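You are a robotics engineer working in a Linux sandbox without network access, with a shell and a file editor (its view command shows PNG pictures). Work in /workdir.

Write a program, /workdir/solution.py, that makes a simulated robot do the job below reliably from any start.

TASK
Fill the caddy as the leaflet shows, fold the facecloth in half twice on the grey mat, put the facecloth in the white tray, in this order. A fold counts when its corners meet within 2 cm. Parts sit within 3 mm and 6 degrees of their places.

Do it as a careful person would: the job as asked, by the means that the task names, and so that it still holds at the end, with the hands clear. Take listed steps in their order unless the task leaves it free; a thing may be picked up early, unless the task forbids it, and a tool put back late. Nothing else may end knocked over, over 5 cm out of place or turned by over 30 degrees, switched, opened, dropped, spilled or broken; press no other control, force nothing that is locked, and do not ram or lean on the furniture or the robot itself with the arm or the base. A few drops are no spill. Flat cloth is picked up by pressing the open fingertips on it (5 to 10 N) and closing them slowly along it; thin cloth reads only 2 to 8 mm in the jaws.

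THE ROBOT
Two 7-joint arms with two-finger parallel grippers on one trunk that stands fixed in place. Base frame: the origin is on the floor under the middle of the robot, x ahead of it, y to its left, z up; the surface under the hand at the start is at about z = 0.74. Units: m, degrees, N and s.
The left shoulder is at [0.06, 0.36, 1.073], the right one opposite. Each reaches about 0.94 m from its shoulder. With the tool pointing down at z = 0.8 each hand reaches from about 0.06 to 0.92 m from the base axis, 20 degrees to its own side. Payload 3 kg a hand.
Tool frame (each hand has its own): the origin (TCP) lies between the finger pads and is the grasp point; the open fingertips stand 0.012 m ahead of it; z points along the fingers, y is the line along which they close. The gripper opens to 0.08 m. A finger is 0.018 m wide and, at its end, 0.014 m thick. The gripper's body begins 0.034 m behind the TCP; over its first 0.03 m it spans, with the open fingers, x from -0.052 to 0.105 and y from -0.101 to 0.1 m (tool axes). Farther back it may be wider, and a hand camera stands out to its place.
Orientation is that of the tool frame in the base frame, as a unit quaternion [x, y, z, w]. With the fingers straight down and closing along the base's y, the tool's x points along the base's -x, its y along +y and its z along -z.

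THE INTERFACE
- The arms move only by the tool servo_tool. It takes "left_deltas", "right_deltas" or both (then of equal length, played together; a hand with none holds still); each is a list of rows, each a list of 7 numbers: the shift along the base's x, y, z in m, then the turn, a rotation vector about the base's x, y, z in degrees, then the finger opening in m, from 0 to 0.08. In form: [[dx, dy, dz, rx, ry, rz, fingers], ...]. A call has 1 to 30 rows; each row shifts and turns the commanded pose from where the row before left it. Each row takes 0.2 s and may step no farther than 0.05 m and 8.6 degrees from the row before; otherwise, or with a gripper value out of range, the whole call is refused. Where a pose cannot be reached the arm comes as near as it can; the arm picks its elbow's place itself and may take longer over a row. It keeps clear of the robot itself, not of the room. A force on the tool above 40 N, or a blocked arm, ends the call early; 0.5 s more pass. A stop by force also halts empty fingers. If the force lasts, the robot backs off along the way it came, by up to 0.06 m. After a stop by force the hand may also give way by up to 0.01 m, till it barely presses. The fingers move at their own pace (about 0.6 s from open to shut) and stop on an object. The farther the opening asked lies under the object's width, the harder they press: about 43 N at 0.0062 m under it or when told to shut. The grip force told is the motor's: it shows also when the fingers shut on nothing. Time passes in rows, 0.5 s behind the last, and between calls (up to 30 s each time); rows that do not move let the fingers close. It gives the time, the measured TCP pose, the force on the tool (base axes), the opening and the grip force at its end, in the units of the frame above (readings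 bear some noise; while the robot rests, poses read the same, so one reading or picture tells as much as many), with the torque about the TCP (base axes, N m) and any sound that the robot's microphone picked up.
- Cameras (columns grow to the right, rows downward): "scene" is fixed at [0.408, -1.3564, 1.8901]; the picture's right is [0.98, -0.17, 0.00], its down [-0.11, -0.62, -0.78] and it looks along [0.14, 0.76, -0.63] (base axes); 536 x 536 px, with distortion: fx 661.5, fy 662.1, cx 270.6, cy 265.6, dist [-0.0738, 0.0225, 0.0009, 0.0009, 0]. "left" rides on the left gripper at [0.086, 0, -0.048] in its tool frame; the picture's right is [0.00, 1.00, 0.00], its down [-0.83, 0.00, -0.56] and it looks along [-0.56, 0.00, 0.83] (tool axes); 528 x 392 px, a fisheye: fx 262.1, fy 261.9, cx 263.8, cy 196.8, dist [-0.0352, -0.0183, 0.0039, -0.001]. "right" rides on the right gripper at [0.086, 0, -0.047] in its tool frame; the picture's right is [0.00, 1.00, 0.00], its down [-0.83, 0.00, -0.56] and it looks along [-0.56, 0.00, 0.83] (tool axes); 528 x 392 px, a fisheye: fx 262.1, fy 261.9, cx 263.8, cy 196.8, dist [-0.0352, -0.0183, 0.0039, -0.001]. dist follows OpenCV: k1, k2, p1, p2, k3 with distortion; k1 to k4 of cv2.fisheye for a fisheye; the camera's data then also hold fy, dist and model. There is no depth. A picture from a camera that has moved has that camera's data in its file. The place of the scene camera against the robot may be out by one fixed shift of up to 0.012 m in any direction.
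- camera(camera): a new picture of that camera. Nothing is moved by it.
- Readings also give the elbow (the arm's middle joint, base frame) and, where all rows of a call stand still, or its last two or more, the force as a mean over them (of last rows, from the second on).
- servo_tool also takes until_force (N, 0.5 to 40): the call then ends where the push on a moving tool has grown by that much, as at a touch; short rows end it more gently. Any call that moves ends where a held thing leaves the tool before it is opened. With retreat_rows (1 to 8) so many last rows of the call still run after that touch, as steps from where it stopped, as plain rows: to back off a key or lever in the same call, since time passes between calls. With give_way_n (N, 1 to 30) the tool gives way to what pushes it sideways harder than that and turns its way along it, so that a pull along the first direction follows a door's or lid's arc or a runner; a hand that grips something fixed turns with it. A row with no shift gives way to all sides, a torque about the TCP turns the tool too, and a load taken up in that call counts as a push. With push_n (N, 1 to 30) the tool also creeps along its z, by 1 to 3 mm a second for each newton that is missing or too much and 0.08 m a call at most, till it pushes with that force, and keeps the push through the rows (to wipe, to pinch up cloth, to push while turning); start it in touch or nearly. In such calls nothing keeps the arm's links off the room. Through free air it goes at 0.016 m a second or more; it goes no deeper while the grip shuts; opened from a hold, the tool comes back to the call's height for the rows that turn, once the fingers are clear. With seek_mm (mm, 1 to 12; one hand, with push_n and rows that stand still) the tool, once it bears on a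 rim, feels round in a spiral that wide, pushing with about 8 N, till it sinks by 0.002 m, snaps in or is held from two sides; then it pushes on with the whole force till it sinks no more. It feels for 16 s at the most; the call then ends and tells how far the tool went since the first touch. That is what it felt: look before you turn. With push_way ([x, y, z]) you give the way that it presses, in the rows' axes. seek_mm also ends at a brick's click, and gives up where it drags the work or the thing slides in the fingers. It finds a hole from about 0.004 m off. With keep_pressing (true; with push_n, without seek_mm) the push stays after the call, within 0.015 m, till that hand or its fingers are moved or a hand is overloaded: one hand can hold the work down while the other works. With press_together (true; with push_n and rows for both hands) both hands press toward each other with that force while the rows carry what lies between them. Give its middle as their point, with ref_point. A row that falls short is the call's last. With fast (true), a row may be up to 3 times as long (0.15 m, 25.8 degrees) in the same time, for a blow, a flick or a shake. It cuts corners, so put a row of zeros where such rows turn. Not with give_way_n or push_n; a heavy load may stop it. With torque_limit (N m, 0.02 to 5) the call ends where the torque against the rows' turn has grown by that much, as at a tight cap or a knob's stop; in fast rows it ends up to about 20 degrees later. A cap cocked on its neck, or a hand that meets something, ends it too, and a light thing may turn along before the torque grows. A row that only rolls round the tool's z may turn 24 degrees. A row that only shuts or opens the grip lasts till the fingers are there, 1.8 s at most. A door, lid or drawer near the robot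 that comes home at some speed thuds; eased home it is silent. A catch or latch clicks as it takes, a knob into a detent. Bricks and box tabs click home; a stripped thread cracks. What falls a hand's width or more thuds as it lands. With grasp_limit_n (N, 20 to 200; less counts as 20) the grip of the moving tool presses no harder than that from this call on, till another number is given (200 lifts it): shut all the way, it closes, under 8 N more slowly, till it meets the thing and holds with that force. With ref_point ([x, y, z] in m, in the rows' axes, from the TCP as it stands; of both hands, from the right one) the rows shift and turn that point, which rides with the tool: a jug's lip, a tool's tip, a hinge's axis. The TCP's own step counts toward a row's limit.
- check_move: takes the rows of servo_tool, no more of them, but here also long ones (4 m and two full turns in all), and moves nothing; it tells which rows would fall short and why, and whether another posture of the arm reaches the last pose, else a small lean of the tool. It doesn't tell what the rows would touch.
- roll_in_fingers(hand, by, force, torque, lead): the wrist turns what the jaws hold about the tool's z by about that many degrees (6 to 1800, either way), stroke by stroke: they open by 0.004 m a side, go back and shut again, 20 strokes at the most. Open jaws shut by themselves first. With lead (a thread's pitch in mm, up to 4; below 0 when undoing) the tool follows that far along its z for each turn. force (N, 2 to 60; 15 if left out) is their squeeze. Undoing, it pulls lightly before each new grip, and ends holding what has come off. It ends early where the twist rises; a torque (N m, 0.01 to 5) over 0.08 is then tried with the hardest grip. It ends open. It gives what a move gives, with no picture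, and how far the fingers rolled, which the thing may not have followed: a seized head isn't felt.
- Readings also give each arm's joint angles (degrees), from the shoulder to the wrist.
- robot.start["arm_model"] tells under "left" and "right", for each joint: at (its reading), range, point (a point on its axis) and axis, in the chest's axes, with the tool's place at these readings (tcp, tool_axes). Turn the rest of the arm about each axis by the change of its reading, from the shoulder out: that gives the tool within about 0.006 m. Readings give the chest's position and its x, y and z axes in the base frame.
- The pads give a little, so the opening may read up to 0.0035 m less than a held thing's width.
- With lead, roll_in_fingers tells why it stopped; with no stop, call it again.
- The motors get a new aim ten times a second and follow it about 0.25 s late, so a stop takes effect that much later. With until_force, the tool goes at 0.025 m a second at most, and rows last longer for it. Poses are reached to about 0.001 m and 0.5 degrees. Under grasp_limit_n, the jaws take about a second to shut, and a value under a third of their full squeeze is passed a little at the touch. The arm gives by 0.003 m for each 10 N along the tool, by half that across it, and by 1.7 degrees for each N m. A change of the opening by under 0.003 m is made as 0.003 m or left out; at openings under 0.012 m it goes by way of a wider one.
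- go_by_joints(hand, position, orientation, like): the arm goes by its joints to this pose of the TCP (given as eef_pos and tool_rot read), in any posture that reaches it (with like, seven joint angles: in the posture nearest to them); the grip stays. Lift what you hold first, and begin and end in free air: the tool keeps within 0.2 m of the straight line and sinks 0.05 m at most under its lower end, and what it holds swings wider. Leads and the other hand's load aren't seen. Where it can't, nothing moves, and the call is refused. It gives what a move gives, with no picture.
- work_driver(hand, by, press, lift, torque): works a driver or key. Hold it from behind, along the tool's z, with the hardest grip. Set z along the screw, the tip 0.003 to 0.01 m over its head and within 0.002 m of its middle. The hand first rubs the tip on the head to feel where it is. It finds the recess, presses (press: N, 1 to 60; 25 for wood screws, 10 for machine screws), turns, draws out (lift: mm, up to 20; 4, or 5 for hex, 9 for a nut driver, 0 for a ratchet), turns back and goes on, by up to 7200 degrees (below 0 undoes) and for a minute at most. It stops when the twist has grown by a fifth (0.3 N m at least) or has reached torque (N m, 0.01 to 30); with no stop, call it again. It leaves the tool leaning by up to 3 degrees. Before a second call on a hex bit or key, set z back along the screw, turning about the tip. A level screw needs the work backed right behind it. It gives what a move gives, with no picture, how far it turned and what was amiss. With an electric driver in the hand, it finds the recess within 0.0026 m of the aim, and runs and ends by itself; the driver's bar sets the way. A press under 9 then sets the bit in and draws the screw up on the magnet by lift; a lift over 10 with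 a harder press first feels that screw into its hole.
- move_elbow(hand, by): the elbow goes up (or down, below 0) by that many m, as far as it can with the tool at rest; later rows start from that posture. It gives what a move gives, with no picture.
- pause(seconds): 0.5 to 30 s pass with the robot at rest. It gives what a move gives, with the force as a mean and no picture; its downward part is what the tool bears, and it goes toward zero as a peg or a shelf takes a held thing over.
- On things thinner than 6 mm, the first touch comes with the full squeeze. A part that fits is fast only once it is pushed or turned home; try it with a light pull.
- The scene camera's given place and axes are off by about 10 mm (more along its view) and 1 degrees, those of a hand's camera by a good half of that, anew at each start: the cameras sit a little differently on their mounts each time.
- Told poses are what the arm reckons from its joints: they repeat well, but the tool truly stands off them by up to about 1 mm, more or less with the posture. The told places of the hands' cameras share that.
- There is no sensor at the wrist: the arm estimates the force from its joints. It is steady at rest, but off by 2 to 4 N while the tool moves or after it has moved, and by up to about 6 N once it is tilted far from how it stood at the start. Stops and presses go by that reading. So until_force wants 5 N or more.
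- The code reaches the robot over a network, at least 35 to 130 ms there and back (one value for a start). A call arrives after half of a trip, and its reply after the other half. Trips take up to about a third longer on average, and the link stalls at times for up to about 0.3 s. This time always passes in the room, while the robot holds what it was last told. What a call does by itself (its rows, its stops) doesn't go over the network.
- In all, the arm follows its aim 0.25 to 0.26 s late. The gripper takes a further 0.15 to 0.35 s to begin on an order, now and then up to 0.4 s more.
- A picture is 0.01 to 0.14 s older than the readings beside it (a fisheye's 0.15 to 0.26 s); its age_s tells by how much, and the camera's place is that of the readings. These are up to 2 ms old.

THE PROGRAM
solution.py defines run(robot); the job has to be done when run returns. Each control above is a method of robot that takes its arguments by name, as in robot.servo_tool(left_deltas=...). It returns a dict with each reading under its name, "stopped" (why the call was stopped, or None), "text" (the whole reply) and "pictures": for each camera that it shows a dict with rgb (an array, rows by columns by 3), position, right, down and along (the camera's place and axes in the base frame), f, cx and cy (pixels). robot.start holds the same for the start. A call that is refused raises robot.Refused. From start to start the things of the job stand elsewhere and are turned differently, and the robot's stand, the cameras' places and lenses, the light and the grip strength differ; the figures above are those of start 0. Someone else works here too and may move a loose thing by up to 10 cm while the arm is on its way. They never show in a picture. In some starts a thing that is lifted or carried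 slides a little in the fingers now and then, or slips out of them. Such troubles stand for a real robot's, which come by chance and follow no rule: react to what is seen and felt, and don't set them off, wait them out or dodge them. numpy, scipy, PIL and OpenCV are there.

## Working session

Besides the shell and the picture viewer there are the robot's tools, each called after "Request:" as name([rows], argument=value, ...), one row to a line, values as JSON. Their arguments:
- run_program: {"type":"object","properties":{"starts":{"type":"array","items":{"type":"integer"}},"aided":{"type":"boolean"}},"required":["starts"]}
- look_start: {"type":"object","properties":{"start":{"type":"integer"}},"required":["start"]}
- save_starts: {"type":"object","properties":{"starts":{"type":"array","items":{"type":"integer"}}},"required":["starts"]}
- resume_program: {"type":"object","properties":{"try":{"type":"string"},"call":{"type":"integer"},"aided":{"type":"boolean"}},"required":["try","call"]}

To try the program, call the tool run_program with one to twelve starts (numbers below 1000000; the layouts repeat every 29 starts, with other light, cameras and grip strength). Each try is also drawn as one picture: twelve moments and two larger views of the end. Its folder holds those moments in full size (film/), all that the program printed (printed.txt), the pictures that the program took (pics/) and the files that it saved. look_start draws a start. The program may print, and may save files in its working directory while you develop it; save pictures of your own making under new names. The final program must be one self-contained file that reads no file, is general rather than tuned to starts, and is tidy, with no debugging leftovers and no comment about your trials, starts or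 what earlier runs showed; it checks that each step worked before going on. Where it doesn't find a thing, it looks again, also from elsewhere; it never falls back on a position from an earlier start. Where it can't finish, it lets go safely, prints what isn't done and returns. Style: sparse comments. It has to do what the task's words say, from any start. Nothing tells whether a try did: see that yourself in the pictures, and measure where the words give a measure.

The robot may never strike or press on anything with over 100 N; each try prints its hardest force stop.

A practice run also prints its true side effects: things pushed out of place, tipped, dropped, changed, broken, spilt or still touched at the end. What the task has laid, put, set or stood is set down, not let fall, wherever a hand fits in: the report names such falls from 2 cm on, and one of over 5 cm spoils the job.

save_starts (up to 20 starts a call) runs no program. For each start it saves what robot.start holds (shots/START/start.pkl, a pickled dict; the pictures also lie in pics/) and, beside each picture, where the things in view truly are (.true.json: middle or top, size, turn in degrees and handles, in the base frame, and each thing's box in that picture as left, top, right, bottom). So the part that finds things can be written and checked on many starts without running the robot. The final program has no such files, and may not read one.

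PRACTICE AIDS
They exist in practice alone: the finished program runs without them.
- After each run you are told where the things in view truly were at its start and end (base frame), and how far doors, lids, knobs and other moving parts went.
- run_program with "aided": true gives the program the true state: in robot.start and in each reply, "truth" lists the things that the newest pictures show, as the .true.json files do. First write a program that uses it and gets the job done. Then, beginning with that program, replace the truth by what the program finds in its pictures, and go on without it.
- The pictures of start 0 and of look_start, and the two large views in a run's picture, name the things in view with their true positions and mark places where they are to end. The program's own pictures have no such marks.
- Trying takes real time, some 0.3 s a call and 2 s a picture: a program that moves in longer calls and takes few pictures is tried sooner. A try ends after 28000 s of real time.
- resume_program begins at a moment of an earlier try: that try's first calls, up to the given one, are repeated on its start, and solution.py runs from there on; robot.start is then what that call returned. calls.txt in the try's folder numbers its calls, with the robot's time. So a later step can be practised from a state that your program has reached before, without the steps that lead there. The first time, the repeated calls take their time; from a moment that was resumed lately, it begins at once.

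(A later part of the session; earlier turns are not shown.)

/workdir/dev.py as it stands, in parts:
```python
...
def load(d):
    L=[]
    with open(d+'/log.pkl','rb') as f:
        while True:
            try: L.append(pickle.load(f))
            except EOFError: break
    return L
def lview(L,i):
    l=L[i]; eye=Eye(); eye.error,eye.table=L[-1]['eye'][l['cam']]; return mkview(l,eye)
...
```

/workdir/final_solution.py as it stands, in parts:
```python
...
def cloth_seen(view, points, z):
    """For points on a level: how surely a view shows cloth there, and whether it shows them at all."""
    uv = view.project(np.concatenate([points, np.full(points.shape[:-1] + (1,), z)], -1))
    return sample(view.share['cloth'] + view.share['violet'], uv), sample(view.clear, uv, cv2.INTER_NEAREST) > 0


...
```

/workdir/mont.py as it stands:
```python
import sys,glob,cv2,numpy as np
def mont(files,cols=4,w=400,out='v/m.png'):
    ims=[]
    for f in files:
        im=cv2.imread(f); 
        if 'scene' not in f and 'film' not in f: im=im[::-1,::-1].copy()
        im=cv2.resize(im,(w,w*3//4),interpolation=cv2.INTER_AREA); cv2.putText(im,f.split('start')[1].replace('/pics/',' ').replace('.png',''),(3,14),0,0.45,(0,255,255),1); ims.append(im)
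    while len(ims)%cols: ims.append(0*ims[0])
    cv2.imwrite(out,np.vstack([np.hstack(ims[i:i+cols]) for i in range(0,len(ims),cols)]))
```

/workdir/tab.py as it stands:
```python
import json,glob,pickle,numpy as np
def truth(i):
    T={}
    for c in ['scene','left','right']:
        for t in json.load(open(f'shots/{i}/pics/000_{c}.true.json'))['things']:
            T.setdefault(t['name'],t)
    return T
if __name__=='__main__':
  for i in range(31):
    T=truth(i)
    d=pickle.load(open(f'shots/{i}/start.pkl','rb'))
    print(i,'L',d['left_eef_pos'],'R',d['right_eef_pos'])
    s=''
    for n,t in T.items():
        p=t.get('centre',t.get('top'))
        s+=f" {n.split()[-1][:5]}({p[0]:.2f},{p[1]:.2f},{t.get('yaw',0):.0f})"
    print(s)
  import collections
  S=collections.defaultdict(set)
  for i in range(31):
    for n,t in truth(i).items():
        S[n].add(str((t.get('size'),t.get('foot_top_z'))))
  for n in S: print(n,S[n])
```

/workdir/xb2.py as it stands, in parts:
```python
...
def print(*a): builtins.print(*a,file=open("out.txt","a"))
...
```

Request:
run_program(starts=[322,324,326,328,335,338,343,344], aided=true)

```text
start 322: the program ran to its end; ended at 242 s after 95 calls; force stops 0; side effects: none; picture: runs/096_start322/film.png
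truly, at the start (base frame, m): manicure caddy middle [0.776, 0.211, 0.752], turned -96.0 degrees; hand mist bottle middle [0.568, 0.383, 0.783], turned 156.0 degrees; cotton pad jar middle [0.571, 0.227, 0.765], turned 38.0 degrees; buffer block middle [0.747, 0.382, 0.782], turned 96.0 degrees; hand balm tub middle [0.645, 0.261, 0.766], turned 168.0 degrees; finger bowl middle [0.561, 0.314, 0.757], turned -100.0 degrees; cuticle oil dropper middle [0.657, 0.135, 0.775], turned 173.0 degrees; scrubbing brush middle [0.562, 0.109, 0.752], turned -53.0 degrees; wooden jar lid middle [0.581, -0.396, 0.753], turned -5.0 degrees; facecloth middle [0.739, -0.105, 0.743], its own corners [[0.591, 0.05, 0.743], [0.594, -0.252, 0.743], [0.878, -0.254, 0.743], [0.874, 0.047, 0.744]], 100% lying open; grey mat top [0.695, -0.11, 0.74], turned -90.0 degrees; tray top [0.822, -0.437, 0.744], turned -79.0 degrees; white tray middle [0.822, -0.437, 0.755], turned -79.0 degrees
truly, at the end (base frame, m): manicure caddy middle [0.776, 0.211, 0.752], turned -96.0 degrees; hand mist bottle middle [0.568, 0.383, 0.783], turned 156.0 degrees; cotton pad jar middle [0.571, 0.227, 0.765], turned 38.0 degrees; buffer block middle [0.747, 0.382, 0.782], turned 96.0 degrees; hand balm tub middle [0.645, 0.261, 0.766], turned 168.0 degrees; finger bowl middle [0.561, 0.314, 0.757], turned -100.0 degrees; cuticle oil dropper middle [0.657, 0.135, 0.775], turned 173.0 degrees; scrubbing brush middle [0.562, 0.109, 0.752], turned -53.0 degrees; wooden jar lid middle [0.581, -0.396, 0.753], turned -5.0 degrees; facecloth middle [0.823, -0.438, 0.759], its own corners [[0.753, -0.508, 0.753], [0.751, -0.505, 0.76], [0.761, -0.504, 0.765], [0.758, -0.5, 0.747]], 27% lying open; grey mat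 top [0.695, -0.11, 0.74], turned -90.0 degrees; tray top [0.822, -0.437, 0.744], turned -79.0 degrees; white tray middle [0.822, -0.437, 0.755], turned -79.0 degrees

start 324: the program ran to its end; ended at 228 s after 95 calls; force stops 0; side effects: none; picture: runs/096_start324/film.png
truly, at the start (base frame, m): manicure caddy middle [0.818, 0.366, 0.752], turned -85.0 degrees; hand mist bottle middle [0.643, 0.298, 0.783], turned 116.0 degrees; cotton pad jar middle [0.635, 0.431, 0.765], turned -77.0 degrees; buffer block middle [0.594, 0.527, 0.782], turned -106.0 degrees; hand balm tub middle [0.557, 0.369, 0.766], turned -144.0 degrees; finger bowl middle [0.58, 0.612, 0.757], turned 117.0 degrees; cuticle oil dropper middle [0.561, 0.285, 0.775], turned 55.0 degrees; scrubbing brush middle [0.808, 0.573, 0.752], turned -81.0 degrees; wooden jar lid middle [0.584, -0.189, 0.753], turned -175.0 degrees; facecloth middle [0.741, 0.045, 0.743], its own corners [[0.599, 0.205, 0.743], [0.59, -0.096, 0.743], [0.873, -0.11, 0.743], [0.882, 0.191, 0.744]], 100% lying open; grey mat top [0.695, 0.04, 0.74], turned -90.0 degrees; tray top [0.77, -0.32, 0.744], turned -68.0 degrees; white tray middle [0.77, -0.32, 0.755], turned -68.0 degrees
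truly, at the end (base frame, m): manicure caddy middle [0.818, 0.366, 0.752], turned -85.0 degrees; hand mist bottle middle [0.643, 0.298, 0.783], turned 116.0 degrees; cotton pad jar middle [0.635, 0.431, 0.765], turned -77.0 degrees; buffer block middle [0.594, 0.527, 0.782], turned -106.0 degrees; hand balm tub middle [0.557, 0.369, 0.766], turned -144.0 degrees; finger bowl middle [0.58, 0.612, 0.757], turned 117.0 degrees; cuticle oil dropper middle [0.561, 0.285, 0.775], turned 55.0 degrees; scrubbing brush middle [0.808, 0.573, 0.752], turned -81.0 degrees; wooden jar lid middle [0.584, -0.189, 0.753], turned -175.0 degrees; facecloth middle [0.778, -0.326, 0.758], its own corners [[0.707, -0.4, 0.752], [0.71, -0.394, 0.761], [0.723, -0.392, 0.765], [0.713, -0.392, 0.747]], 26% lying open; grey mat top [0.695, 0.04, 0.74], turned -90.0 degrees; tray top [0.77, -0.32, 0.744], turned -68.0 degrees; white tray middle [0.77, -0.32, 0.755], turned -68.0 degrees

start 326: the program ran to its end; ended at 238 s after 95 calls; force stops 0; side effects: none; picture: runs/096_start326/film.png
truly, at the start (base frame, m): manicure caddy middle [0.803, 0.163, 0.752], turned 81.0 degrees; hand mist bottle middle [0.731, 0.386, 0.783], turned -117.0 degrees; cotton pad jar middle [0.666, 0.211, 0.765], turned 91.0 degrees; buffer block middle [0.659, 0.341, 0.782], turned -15.0 degrees; hand balm tub middle [0.634, 0.101, 0.766], turned 119.0 degrees; finger bowl middle [0.569, 0.308, 0.757], turned 112.0 degrees; cuticle oil dropper middle [0.639, 0.275, 0.775], turned -141.0 degrees; scrubbing brush middle [0.569, 0.164, 0.752], turned -78.0 degrees; wooden jar lid middle [0.664, -0.465, 0.753], turned 122.0 degrees; facecloth middle [0.719, -0.202, 0.743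], its own corners [[0.572, -0.046, 0.743], [0.573, -0.347, 0.743], [0.856, -0.352, 0.743], [0.856, -0.051, 0.744]], 100% lying open; grey mat top [0.695, -0.16, 0.74], turned -90.0 degrees; tray top [0.84, -0.488, 0.744], turned -106.0 degrees
truly, at the end (base frame, m): manicure caddy middle [0.803, 0.163, 0.752], turned 81.0 degrees; hand mist bottle middle [0.731, 0.386, 0.783], turned -117.0 degrees; cotton pad jar middle [0.666, 0.211, 0.765], turned 91.0 degrees; buffer block middle [0.659, 0.341, 0.782], turned -15.0 degrees; hand balm tub middle [0.634, 0.101, 0.766], turned 119.0 degrees; finger bowl middle [0.569, 0.308, 0.757], turned 112.0 degrees; cuticle oil dropper middle [0.639, 0.275, 0.775], turned -141.0 degrees; scrubbing brush middle [0.569, 0.164, 0.752], turned -78.0 degrees; wooden jar lid middle [0.664, -0.465, 0.753], turned 122.0 degrees; facecloth middle [0.858, -0.504, 0.757], its own corners [[0.753, -0.506, 0.747], [0.753, -0.508, 0.753], [0.762, -0.512, 0.759], [0.79, -0.566, 0.747]], 30% lying open; grey mat top [0.695, -0.16, 0.74], turned -90.0 degrees; tray top [0.84, -0.488, 0.744], turned -106.0 degrees; white tray middle [0.84, -0.488, 0.755], turned -106.0 degrees

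start 328: the program ran to its end; ended at 223 s after 94 calls; force stops 0; side effects: none; picture: runs/096_start328/film.png
truly, at the start (base frame, m): manicure caddy middle [0.823, 0.326, 0.752], turned 90.0 degrees; hand mist bottle middle [0.581, 0.398, 0.783], turned 177.0 degrees; cotton pad jar middle [0.674, 0.418, 0.765], turned -111.0 degrees; buffer block middle [0.714, 0.274, 0.782], turned 125.0 degrees; hand balm tub middle [0.787, 0.144, 0.766], turned -58.0 degrees; finger bowl middle [0.676, 0.145, 0.757], turned 105.0 degrees; cuticle oil dropper middle [0.591, 0.186, 0.775], turned -161.0 degrees; scrubbing brush middle [0.592, 0.309, 0.752], turned 111.0 degrees; wooden jar lid middle [0.555, -0.436, 0.753], turned -141.0 degrees; facecloth middle [0.734, -0.079, 0.743], its own corners [[0.598, 0.086, 0.743], [0.578, -0.214, 0.743], [0.861, -0.238, 0.743], [0.88, 0.062, 0.744]], 100% lying open; grey mat top [0.695, -0.06, 0.74], turned -90.0 degrees; tray top [0.739, -0.363, 0.744], turned -74.0 degrees; white tray middle [0.739, -0.363, 0.755], turned -74.0 degrees
truly, at the end (base frame, m): manicure caddy middle [0.823, 0.326, 0.752], turned 90.0 degrees; hand mist bottle middle [0.581, 0.398, 0.783], turned 177.0 degrees; cotton pad jar middle [0.674, 0.418, 0.765], turned -111.0 degrees; buffer block middle [0.714, 0.274, 0.782], turned 125.0 degrees; hand balm tub middle [0.787, 0.144, 0.766], turned -58.0 degrees; finger bowl middle [0.676, 0.145, 0.757], turned 105.0 degrees; cuticle oil dropper middle [0.591, 0.186, 0.775], turned -161.0 degrees; scrubbing brush middle [0.592, 0.309, 0.752], turned 111.0 degrees; wooden jar lid middle [0.555, -0.436, 0.753], turned -141.0 degrees; facecloth middle [0.746, -0.368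, 0.758], its own corners [[0.672, -0.438, 0.753], [0.673, -0.432, 0.761], [0.684, -0.43, 0.765], [0.676, -0.426, 0.747]], 27% lying open; grey mat top [0.695, -0.06, 0.74], turned -90.0 degrees; tray top [0.739, -0.363, 0.744], turned -74.0 degrees; white tray middle [0.739, -0.363, 0.755], turned -74.0 degrees
solution.py:1448: RuntimeWarning: invalid value encountered in arccos
  trace('lean', np.degrees(np.arccos(-arms.aim['right'][1].apply(UP)[2])))

start 335: the program ran to its end; ended at 229 s after 94 calls; force stops 0; side effects: none; picture: runs/096_start335/film.png
truly, at the start (base frame, m): manicure caddy middle [0.752, 0.221, 0.752], turned 92.0 degrees; hand mist bottle middle [0.841, 0.385, 0.783], turned 78.0 degrees; cotton pad jar middle [0.812, 0.491, 0.765], turned -120.0 degrees; buffer block middle [0.749, 0.4, 0.782], turned 4.0 degrees; hand balm tub middle [0.564, 0.354, 0.766], turned 49.0 degrees; finger bowl middle [0.578, 0.503, 0.757], turned -29.0 degrees; cuticle oil dropper middle [0.62, 0.294, 0.775], turned -128.0 degrees; scrubbing brush middle [0.598, 0.151, 0.752], turned 126.0 degrees; wooden jar lid middle [0.593, -0.416, 0.753], turned -78.0 degrees; facecloth middle [0.707, -0.082, 0.743], its own corners [[0.543, 0.056, 0.743], [0.579, -0.243, 0.743], [0.861, -0.215, 0.743], [0.826, 0.083, 0.744]], 100% lying open; grey mat top [0.695, -0.06, 0.74], turned -90.0 degrees; tray top [0.788, -0.383, 0.744], turned -72.0 degrees
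truly, at the end (base frame, m): manicure caddy middle [0.752, 0.221, 0.752], turned 92.0 degrees; hand mist bottle middle [0.841, 0.385, 0.783], turned 78.0 degrees; cotton pad jar middle [0.812, 0.491, 0.765], turned -120.0 degrees; buffer block middle [0.749, 0.4, 0.782], turned 4.0 degrees; hand balm tub middle [0.564, 0.354, 0.766], turned 49.0 degrees; finger bowl middle [0.578, 0.503, 0.757], turned -29.0 degrees; cuticle oil dropper middle [0.62, 0.294, 0.775], turned -128.0 degrees; scrubbing brush middle [0.598, 0.151, 0.752], turned 126.0 degrees; wooden jar lid middle [0.593, -0.416, 0.753], turned -78.0 degrees; facecloth middle [0.792, -0.383, 0.759], its own corners [[0.726, -0.461, 0.752], [0.726, -0.457, 0.76], [0.739, -0.453, 0.764], [0.729, -0.45, 0.747]], 27% lying open; grey mat top [0.695, -0.06, 0.74], turned -90.0 degrees; tray top [0.788, -0.383, 0.744], turned -72.0 degrees; white tray middle [0.788, -0.383, 0.755], turned -72.0 degrees

start 338: the program ran to its end; ended at 237 s after 95 calls; force stops 0; side effects: none; picture: runs/096_start338/film.png
truly, at the start (base frame, m): manicure caddy middle [0.801, 0.151, 0.752], turned -94.0 degrees; hand mist bottle middle [0.829, 0.358, 0.783], turned 142.0 degrees; cotton pad jar middle [0.59, 0.208, 0.765], turned -98.0 degrees; buffer block middle [0.675, 0.191, 0.782], turned -67.0 degrees; hand balm tub middle [0.643, 0.285, 0.766], turned -86.0 degrees; finger bowl middle [0.515, 0.296, 0.757], turned 120.0 degrees; cuticle oil dropper middle [0.714, 0.328, 0.775], turned 121.0 degrees; scrubbing brush middle [0.621, 0.051, 0.752], turned -73.0 degrees; wooden jar lid middle [0.615, -0.397, 0.753], turned 50.0 degrees; facecloth middle [0.713, -0.152, 0.743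], its own corners [[0.592, 0.024, 0.743], [0.547, -0.273, 0.743], [0.826, -0.321, 0.743], [0.87, -0.023, 0.744]], 100% lying open; grey mat top [0.695, -0.16, 0.74], turned -90.0 degrees; tray top [0.792, -0.474, 0.744], turned -102.0 degrees; manicure leaflet middle [1.032, 0.021, 0.873], turned -101.0 degrees
truly, at the end (base frame, m): manicure caddy middle [0.801, 0.151, 0.752], turned -94.0 degrees; hand mist bottle middle [0.829, 0.358, 0.783], turned 142.0 degrees; cotton pad jar middle [0.59, 0.208, 0.765], turned -98.0 degrees; buffer block middle [0.675, 0.191, 0.782], turned -67.0 degrees; hand balm tub middle [0.643, 0.285, 0.766], turned -86.0 degrees; finger bowl middle [0.515, 0.296, 0.757], turned 120.0 degrees; cuticle oil dropper middle [0.714, 0.328, 0.775], turned 121.0 degrees; scrubbing brush middle [0.618, 0.063, 0.752], turned -81.0 degrees; wooden jar lid middle [0.615, -0.397, 0.753], turned 50.0 degrees; facecloth middle [0.799, -0.48, 0.759], its own corners [[0.704, -0.507, 0.752], [0.703, -0.501, 0.761], [0.714, -0.504, 0.765], [0.713, -0.504, 0.747]], 27% lying open; grey mat top [0.695, -0.16, 0.74], turned -90.0 degrees; tray top [0.792, -0.474, 0.744], turned -102.0 degrees; white tray middle [0.792, -0.474, 0.755], turned -102.0 degrees
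solution.py:1448: RuntimeWarning: invalid value encountered in arccos
  trace('lean', np.degrees(np.arccos(-arms.aim['right'][1].apply(UP)[2])))

start 343: the program ran to its end; ended at 228 s after 95 calls; force stops 0; side effects: none; picture: runs/096_start343/film.png
truly, at the start (base frame, m): manicure caddy middle [0.789, 0.262, 0.752], turned -85.0 degrees; hand mist bottle middle [0.596, 0.359, 0.783], turned -112.0 degrees; cotton pad jar middle [0.663, 0.27, 0.765], turned -13.0 degrees; buffer block middle [0.675, 0.187, 0.782], turned -11.0 degrees; hand balm tub middle [0.564, 0.215, 0.766], turned -46.0 degrees; finger bowl middle [0.746, 0.45, 0.757], turned -36.0 degrees; cuticle oil dropper middle [0.542, 0.35, 0.775], turned -130.0 degrees; scrubbing brush middle [0.635, 0.107, 0.752], turned 130.0 degrees; wooden jar lid middle [0.54, -0.427, 0.753], turned -79.0 degrees; facecloth middle [0.716, -0.131, 0.743], its own corners [[0.558, 0.013, 0.743], [0.581, -0.287, 0.743], [0.864, -0.271, 0.743], [0.841, 0.029, 0.744]], 100% lying open; grey mat top [0.695, -0.11, 0.74], turned -90.0 degrees; tray top [0.709, -0.396, 0.744], turned -90.0 degrees; white tray middle [0.709, -0.396, 0.755], turned -90.0 degrees
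truly, at the end (base frame, m): manicure caddy middle [0.789, 0.262, 0.752], turned -85.0 degrees; hand mist bottle middle [0.596, 0.359, 0.783], turned -112.0 degrees; cotton pad jar middle [0.663, 0.27, 0.765], turned -13.0 degrees; buffer block middle [0.675, 0.187, 0.782], turned -11.0 degrees; hand balm tub middle [0.564, 0.215, 0.766], turned -46.0 degrees; finger bowl middle [0.746, 0.45, 0.757], turned -36.0 degrees; cuticle oil dropper middle [0.542, 0.35, 0.775], turned -130.0 degrees; scrubbing brush middle [0.635, 0.107, 0.752], turned 130.0 degrees; wooden jar lid middle [0.54, -0.427, 0.753], turned -79.0 degrees; facecloth middle [0.711, -0.4, 0.758], its own corners [[0.624, -0.453, 0.752], [0.628, -0.45, 0.76], [0.641, -0.449, 0.764], [0.629, -0.443, 0.747]], 27% lying open; grey mat top [0.695, -0.11, 0.74], turned -90.0 degrees; tray top [0.709, -0.396, 0.744], turned -90.0 degrees; white tray middle [0.709, -0.396, 0.755], turned -90.0 degrees

start 344: the program ran to its end; ended at 238 s after 95 calls; force stops 0; side effects: none; picture: runs/096_start344/film.png
truly, at the start (base frame, m): manicure caddy middle [0.776, 0.332, 0.752], turned -97.0 degrees; hand mist bottle middle [0.64, 0.391, 0.783], turned 154.0 degrees; cotton pad jar middle [0.832, 0.083, 0.765], turned 73.0 degrees; buffer block middle [0.632, 0.154, 0.782], turned 178.0 degrees; hand balm tub middle [0.56, 0.09, 0.766], turned -67.0 degrees; finger bowl middle [0.567, 0.406, 0.757], turned 118.0 degrees; cuticle oil dropper middle [0.582, 0.29, 0.775], turned 141.0 degrees; scrubbing brush middle [0.586, 0.219, 0.752], turned -179.0 degrees; wooden jar lid middle [0.539, -0.348, 0.753], turned -177.0 degrees; facecloth middle [0.675, -0.118, 0.743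], its own corners [[0.522, 0.032, 0.743], [0.535, -0.269, 0.743], [0.819, -0.262, 0.743], [0.805, 0.038, 0.744]], 100% lying open; grey mat top [0.695, -0.11, 0.74], turned -90.0 degrees; tray top [0.731, -0.43, 0.744], turned -77.0 degrees; white tray middle [0.731, -0.43, 0.755], turned -77.0 degrees
truly, at the end (base frame, m): manicure caddy middle [0.776, 0.332, 0.752], turned -97.0 degrees; hand mist bottle middle [0.64, 0.391, 0.783], turned 154.0 degrees; cotton pad jar middle [0.832, 0.083, 0.765], turned 73.0 degrees; buffer block middle [0.632, 0.154, 0.782], turned 178.0 degrees; hand balm tub middle [0.56, 0.09, 0.766], turned -67.0 degrees; cuticle oil dropper middle [0.582, 0.29, 0.775], turned 141.0 degrees; scrubbing brush middle [0.586, 0.219, 0.752], turned -179.0 degrees; wooden jar lid middle [0.539, -0.348, 0.753], turned -177.0 degrees; facecloth middle [0.738, -0.434, 0.758], its own corners [[0.66, -0.501, 0.753], [0.663, -0.495, 0.762], [0.673, -0.492, 0.766], [0.667, -0.496, 0.747]], 26% lying open; grey mat top [0.695, -0.11, 0.74], turned -90.0 degrees; tray top [0.731, -0.43, 0.744], turned -77.0 degrees; white tray middle [0.731, -0.43, 0.755], turned -77.0 degrees
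```

```bash
cd /workdir; python3 sd.py 96
```

```text
322 pl:0 L-11,3 R-4,4 L3,10 R2,4 op4.9 =(-10,4)(-8,12)(-7,4)M15 t72 =(-9,5)(-8,13)(-8,4)M15 t71 op8.6
    TRAY(4,5) =(-8,5)(-5,7)(-4,-3)M10 t77
324 pl:-10 L-12,3 R-5,4 L3,11 R0,4 op5.0 =(-11,4)(-9,7)(-6,-4)M11 t74 =(-11,5)(-10,10)(-8,1)M14 t70 op8.9
    TRAY(11,2) =(-7,7)(-2,3)(-1,-10)M18 t80
326 pl:0 L-12,3 R-6,3 L3,12 R0,6 op5.0 =(-12,4)(-10,14)(-6,5)M17 t74 =(-11,4)(-10,15)(-7,6)M18 t71 op7.7
    TRAY(21,-20) =(37,60)(35,59)(36,49)M70 t89
328 pl:-10 L-14,3 R-4,3 L3,13 R1,5 op5.3 =(-13,4)(-12,9)(-9,-2)M14 t73 =(-12,5)(-12,10)(-10,1)M16 t71 op9.5
    TRAY(10,0) =(-12,4)(-6,3)(-4,-8)M14 t81
335 pl:0 L-13,3 R-4,2 L0,13 R0,5 op5.3 =(-13,2)(-11,9)(-8,-2)M14 t73 =(-12,4)(-12,11)(-9,2)M16 t72 op9.7
    TRAY(6,7) =(-11,4)(-7,4)(-4,-10)M15 t79
338 pl:-10 L-13,3 R-4,2 L2,12 R0,5 op4.9 =(-12,3)(-8,12)(-6,1)M15 t72 =(-10,4)(-9,14)(-7,3)M17 t72 op8.5
    TRAY(12,-2) =(-7,7)(-2,10)(0,-1)M11 t81
343 pl:0 L-13,3 R-6,3 L3,13 R2,7 op5.3 =(-13,4)(-11,9)(-6,-2)M14 t74 =(-12,5)(-11,10)(-8,1)M15 t71 op9.5
    TRAY(4,0) =(-11,4)(-7,0)(-4,-13)M17 t80
344 pl:-10 L-10,5 R-6,5 L4,11 R3,6 op5.5 =(-10,6)(-8,10)(-5,0)M13 t73 =(-10,6)(-10,10)(-6,1)M14 t70 op9.5
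    TRAY(9,4) =(-5,7)(1,4)(4,-6)M16 t82
```

```bash
cd /workdir; grep -E "%%|##|off|tray|TROUBLE" runs/096_start326/out.txt | cut -c1-220 | tail -12; grep -hE "%% clamp 2" runs/096_start*/out.txt | cut -c1-150; python3 - <<'E'
import glob
from mont import mont
b=sorted(glob.glob('runs/096_start326/pics/*right.png'))[-6:]
c=sorted(glob.glob('runs/096_start322/pics/*right.png'))[-6:]
mont(b+c,4,380)
E
```

```text
153.1 ## 2 [[776, -42], [786, -43], [778, -48], [773, -54]] top 0.774 0.28
156.3   pic 18 call 65 into_tray 
156.3 off 178.905 [166.7 -74.1]
185.2 ## 2 [[483, -107], [472, -106], [481, -103], [487, -96]] top 0.771 0.27
185.2 off 0.97 [ 2.5 -0.4]
204.4 %% clamp 2 [[-6, -22, 0], [-2, -14, 11], [1, -12, 10], [-44, -31, -64]] 7.7 8.7 -2.0 20
214.5   pic 21 call 84 into_tray 
214.5 tray 0.918 [0.6 0.9 0. ] -0.037
222.2 %% laid 2 [[-4, -22, -5], [-6, -14, 7], [-4, -13, 9], [15, -65, -38]] 7.4 6.3 -1.3 22
232.3   pic 23 call 92 is_in_tray 
235.2   pic 24 call 94 is_in_tray 
235.2 ## 2 [[753, -506], [753, -508], [762, -512], [790, -566]] top 0.789 0.3
203.4 %% clamp 2 [[0, -27, 14], [1, -21, 25], [8, -22, 21], [-4, -21, 4]] 8.6 44.6 1.7 20
195.4 %% clamp 2 [[0, -22, 19], [2, -18, 23], [6, -20, 15], [-3, -16, 7]] 8.9 41.6 -0.1 20
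204.4 %% clamp 2 [[-6, -22, 0], [-2, -14, 11], [1, -12, 10], [-44, -31, -64]] 7.7 8.7 -2.0 20
191.3 %% clamp 2 [[0, -25, 14], [3, -20, 21], [7, -22, 15], [-4, -15, 4]] 9.5 27.9 -1.0 20
194.0 %% clamp 2 [[1, -27, 15], [2, -22, 26], [9, -21, 18], [-4, -18, 6]] 9.7 26.2 0.0 20
199.5 %% clamp 2 [[0, -24, 13], [-1, -15, 23], [6, -19, 18], [-3, -17, 1]] 8.5 39.7 0.1 20
191.7 %% clamp 2 [[1, -27, 16], [3, -22, 22], [9, -21, 15], [-4, -18, 7]] 9.5 31.4 -0.4 20
199.6 %% clamp 2 [[-1, -24, 15], [1, -19, 22], [5, -18, 17], [-4, -18, 4]] 9.5 22.4 -0.3 20
```

View /workdir/v/m.png

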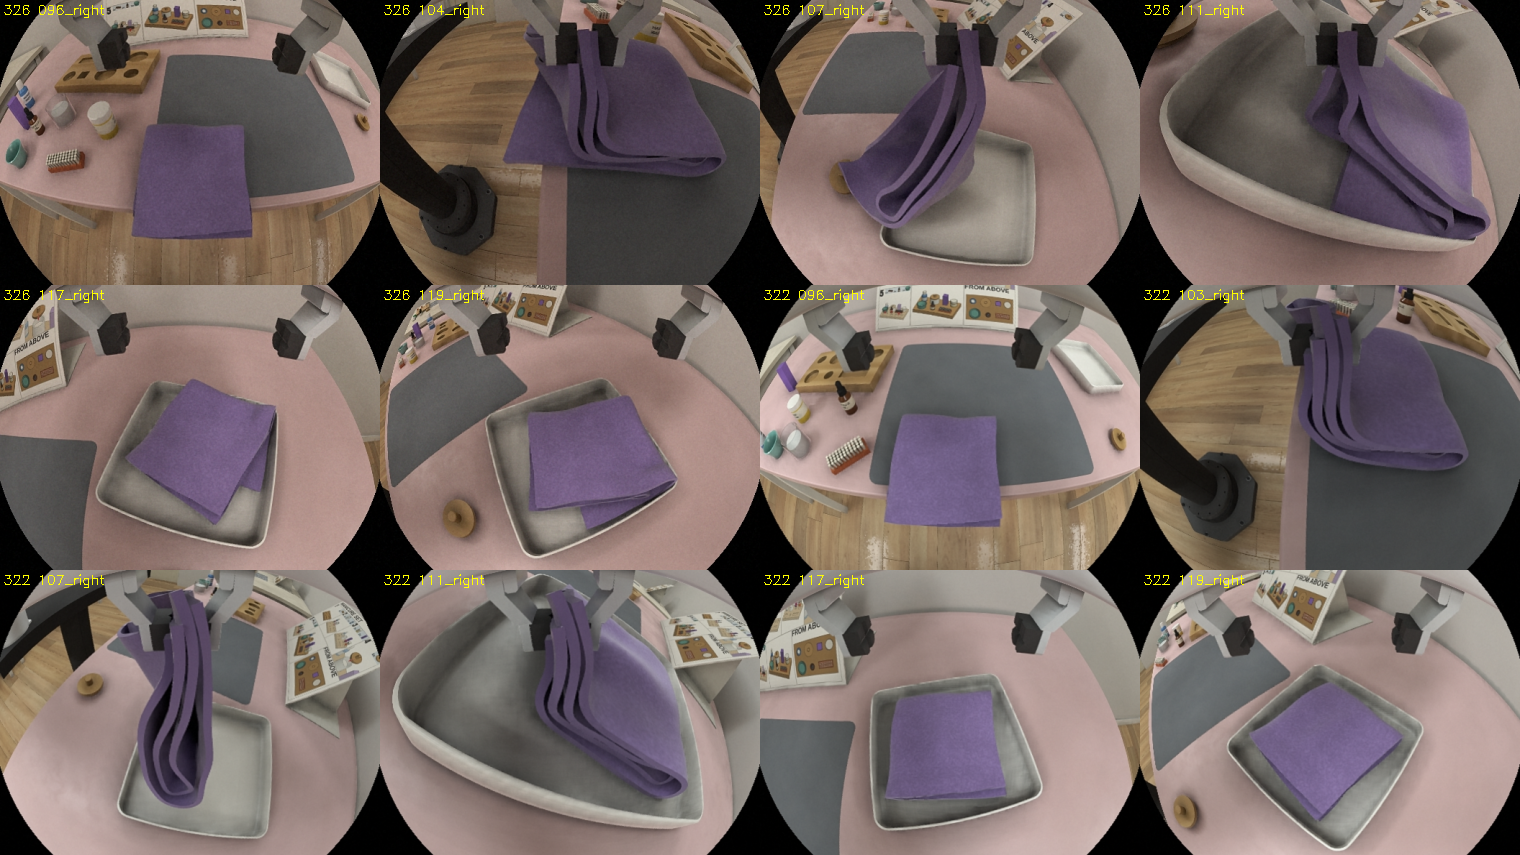

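```bash
cd /workdir; cat > mg.py <<'E'
import glob,sys,numpy as np
from tab import truth
for r in sys.argv[1:]:
  for d in sorted(glob.glob(f'runs/{int(r):03d}_*')):
    s=int(d.split('start')[1]); brink=truth(s%29)['grey mat']['top'][0]*1000-185
    for l in open(d+'/out.txt'):
        w=l.split()
        if len(w)>3 and w[1]=='##' and w[2]=='2': c=np.array(eval(l[l.index('[['):l.index(']]')+2]))
        if len(w)>3 and w[1]=='outline' and w[2]=='2': P=np.array(eval(l[l.index('[['):l.index(']]')+2]))
        if len(w)>3 and w[1]=='%%' and w[2]=='clamp' and w[3]=='2':
            k=np.array(eval(l[l.index('[['):l.index(']]')+2]))
            print(r,s,'over',(brink-c[:,0]).round(),'seen near',(brink-P[:2,0]).round(),'far',(P[2:,0]-brink).round(),'z',k[:,2],w[-4],w[-3])
E
python3 mg.py 90 91 92 96
```

```text
90 288 over [18. 30. 20. 14.] seen near [22. 29.] far [131. 131.] z [ -9   8   9 -44] 6.1 44.1
90 293 over [31. 36. 25. 26.] seen near [36. 35.] far [122. 119.] z [12 26 21  2] 10.2 19.9
90 295 over [30. 37. 27. 25.] seen near [37. 37.] far [120. 119.] z [10 25 21 -3] 9.1 31.9
90 297 over [27. 34. 23. 21.] seen near [35. 33.] far [125. 118.] z [ 4 22 20 -6] 9.6 26.6
90 299 over [21. 25. 13. 16.] seen near [28. 23.] far [134. 121.] z [  0  15  14 -11] 9.2 26.9
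90 309 over [29. 34. 24. 24.] seen near [32. 32.] far [124. 124.] z [ 8 15 13  1] 9.2 34.9
90 314 over [29. 34. 23. 25.] seen near [35. 35.] far [123. 120.] z [12 20 13  2] 9.3 29.4
90 315 over [24. 35. 23. 21.] seen near [32. 33.] far [126. 124.] z [ 6 23 19 -5] 8.8 38.3
91 294 over [30. 39. 29. 26.] seen near [32. 38.] far [119. 124.] z [13 26 19  3] 8.9 37.2
91 301 over [30. 37. 27. 25.] seen near [35. 36.] far [121. 122.] z [14 24 18  3] 9.2 28.9
91 304 over [23. 35. 24. 19.] seen near [32. 34.] far [127. 123.] z [ 4 18 15 -9] 7.3 42.0
91 307 over [29. 36. 25. 25.] seen near [33. 34.] far [123. 121.] z [12 23 16  1] 9.2 32.1
91 312 over [24. 37. 26. 20.] seen near [33. 35.] far [123. 123.] z [ 3 18 16 -8] 7.3 43.7
92 290 over [33. 38. 32. 26.] seen near [39. 39.] far [112. 111.] z [22 29 18  5] 9.9 25.9
92 291 over [29. 38. 29. 22.] seen near [40. 36.] far [122. 115.] z [17 26 21  3] 9.1 33.7
92 292 over [32. 39. 30. 26.] seen near [40. 38.] far [119. 108.] z [22 30 21  5] 9.2 34.9
92 296 over [32. 37. 29. 27.] seen near [38. 36.] far [117. 116.] z [21 29 21 11] 10.1 26.8
92 298 over [33. 38. 29. 27.] seen near [39. 37.] far [116. 112.] z [24 31 20 10] 9.8 28.0
92 300 over [34. 39. 31. 28.] seen near [39. 39.] far [113. 113.] z [24 30 20  8] 9.8 28.2
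92 302 over [29. 38. 27. 25.] seen near [36. 36.] far [122. 120.] z [15 28 21  4] 9.0 36.8
92 304 over [31. 39. 28. 25.] seen near [37. 36.] far [122. 112.] z [20 26 20  5] 8.8 44.7
92 313 over [30. 38. 27. 26.] seen near [39. 37.] far [120. 115.] z [18 28 19  7] 9.6 28.9
92 339 over [27. 40. 33. 22.] seen near [35. 37.] far [118. 119.] z [13 26 23  1] 8.7 38.7
96 322 over [31. 39. 30. 26.] seen near [35. 38.] far [118. 121.] z [14 25 21  4] 8.6 44.6
96 324 over [33. 38. 29. 28.] seen near [41. 38.] far [115. 114.] z [19 23 15  7] 8.9 41.6
96 326 over [27. 38. 29. 23.] seen near [34. 35.] far [123. 122.] z [  0  11  10 -64] 7.7 8.7
96 328 over [32. 37. 28. 27.] seen near [39. 36.] far [118. 117.] z [14 21 15  4] 9.5 27.9
96 335 over [32. 39. 30. 28.] seen near [41. 38.] far [114. 115.] z [15 26 18  6] 9.7 26.2
96 338 over [30. 40. 29. 26.] seen near [38. 39.] far [118. 119.] z [13 23 18  1] 8.5 39.7
96 343 over [32. 37. 28. 27.] seen near [36. 36.] far [118. 118.] z [16 22 15  7] 9.5 31.4
96 344 over [33. 37. 28. 27.] seen near [37. 36.] far [120. 119.] z [15 22 17  4] 9.5 22.4
```

```bash
cd /workdir; cat > t96.py <<'E'
from dev import *
for r in sys.argv[1:]:
  for d in sorted(glob.glob(f'runs/{int(r):03d}_*')):
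    s=int(d.split('start')[1]); brink=truth0(s%29)['grey mat']['top'][0]-.185
    ids=[(int(l.split()[-1]),l.split()[-4]) for l in open(d+'/out.txt') if '%% clamp 2' in l]
    if not ids: continue
    L=load(d)
    for i,op in ids:
        v=lview(L,i); y=v.tool[0][1]; o=[]
        for dx in (-.02,-.012,-.006,0):
            pts=np.c_[np.full(8,brink+dx),y+np.linspace(-.04,-.015,8)]
            sh,seen=cloth_seen(v,pts,0.74); o.append((sh*seen).sum()/max(seen.sum(),1)); 
        print(r,s,op,np.round(o,2),seen.sum(),np.round(v.tool[0]-[brink,0,0],3))
E
python3 t96.py 90 91 92 96
```

```text
90 288 6.1 [0.   0.51 0.75 0.75] 8 [ 0.   -0.06  0.79]
90 293 10.2 [0. 0. 0. 0.] 8 [ 0.   -0.14  0.79]
90 295 9.1 [0. 0. 0. 0.] 8 [ 0.   -0.06  0.79]
90 297 9.6 [0. 0. 0. 0.] 8 [-0.01 -0.18  0.77]
90 299 9.2 [0.   0.   0.   0.13] 8 [-0.01 -0.09  0.77]
90 309 9.2 [0. 0. 0. 0.] 8 [-0.01 -0.18  0.77]
90 314 9.3 [0. 0. 0. 0.] 8 [ 0.02 -0.13  0.8 ]
90 315 8.8 [0. 0. 0. 0.] 8 [ 0.   -0.12  0.79]
91 294 8.9 [0. 0. 0. 0.] 8 [ 0.01 -0.16  0.8 ]
91 301 9.2 [0. 0. 0. 0.] 8 [ 0.01 -0.07  0.8 ]
91 304 7.3 [0. 0. 0. 0.] 8 [ 0.01 -0.18  0.8 ]
91 307 9.2 [0. 0. 0. 0.] 8 [ 0.01 -0.12  0.8 ]
91 312 7.3 [0. 0. 0. 0.] 8 [ 0.01 -0.08  0.8 ]
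92 290 9.9 [0. 0. 0. 0.] 8 [ 0.01 -0.07  0.8 ]
92 291 9.1 [0. 0. 0. 0.] 8 [ 0.01 -0.07  0.8 ]
92 292 9.2 [0. 0. 0. 0.] 8 [ 0.01 -0.07  0.8 ]
92 296 10.1 [0. 0. 0. 0.] 8 [ 0.01 -0.07  0.8 ]
92 298 9.8 [0. 0. 0. 0.] 8 [ 0.01 -0.07  0.79]
92 300 9.8 [0. 0. 0. 0.] 8 [ 0.01 -0.07  0.8 ]
92 302 9.0 [0. 0. 0. 0.] 8 [ 0.01 -0.07  0.79]
92 304 8.8 [0. 0. 0. 0.] 8 [ 0.01 -0.07  0.8 ]
92 313 9.6 [0. 0. 0. 0.] 8 [ 0.01 -0.07  0.79]
92 339 8.7 [0. 0. 0. 0.] 8 [ 0.01 -0.07  0.79]
96 322 8.6 [0. 0. 0. 0.] 8 [ 0.02 -0.07  0.8 ]
96 324 8.9 [0. 0. 0. 0.] 8 [ 0.03 -0.07  0.8 ]
96 326 7.7 [0.66 0.62 0.62 0.62] 8 [ 0.02 -0.07  0.8 ]
96 328 9.5 [0. 0. 0. 0.] 8 [ 0.03 -0.07  0.81]
96 335 9.7 [0. 0. 0. 0.] 8 [ 0.02 -0.07  0.8 ]
96 338 8.5 [0. 0. 0. 0.] 8 [ 0.03 -0.06  0.8 ]
96 343 9.5 [0. 0. 0. 0.] 8 [ 0.02 -0.07  0.8 ]
96 344 9.5 [0. 0. 0. 0.] 8 [ 0.03 -0.07  0.8 ]
```

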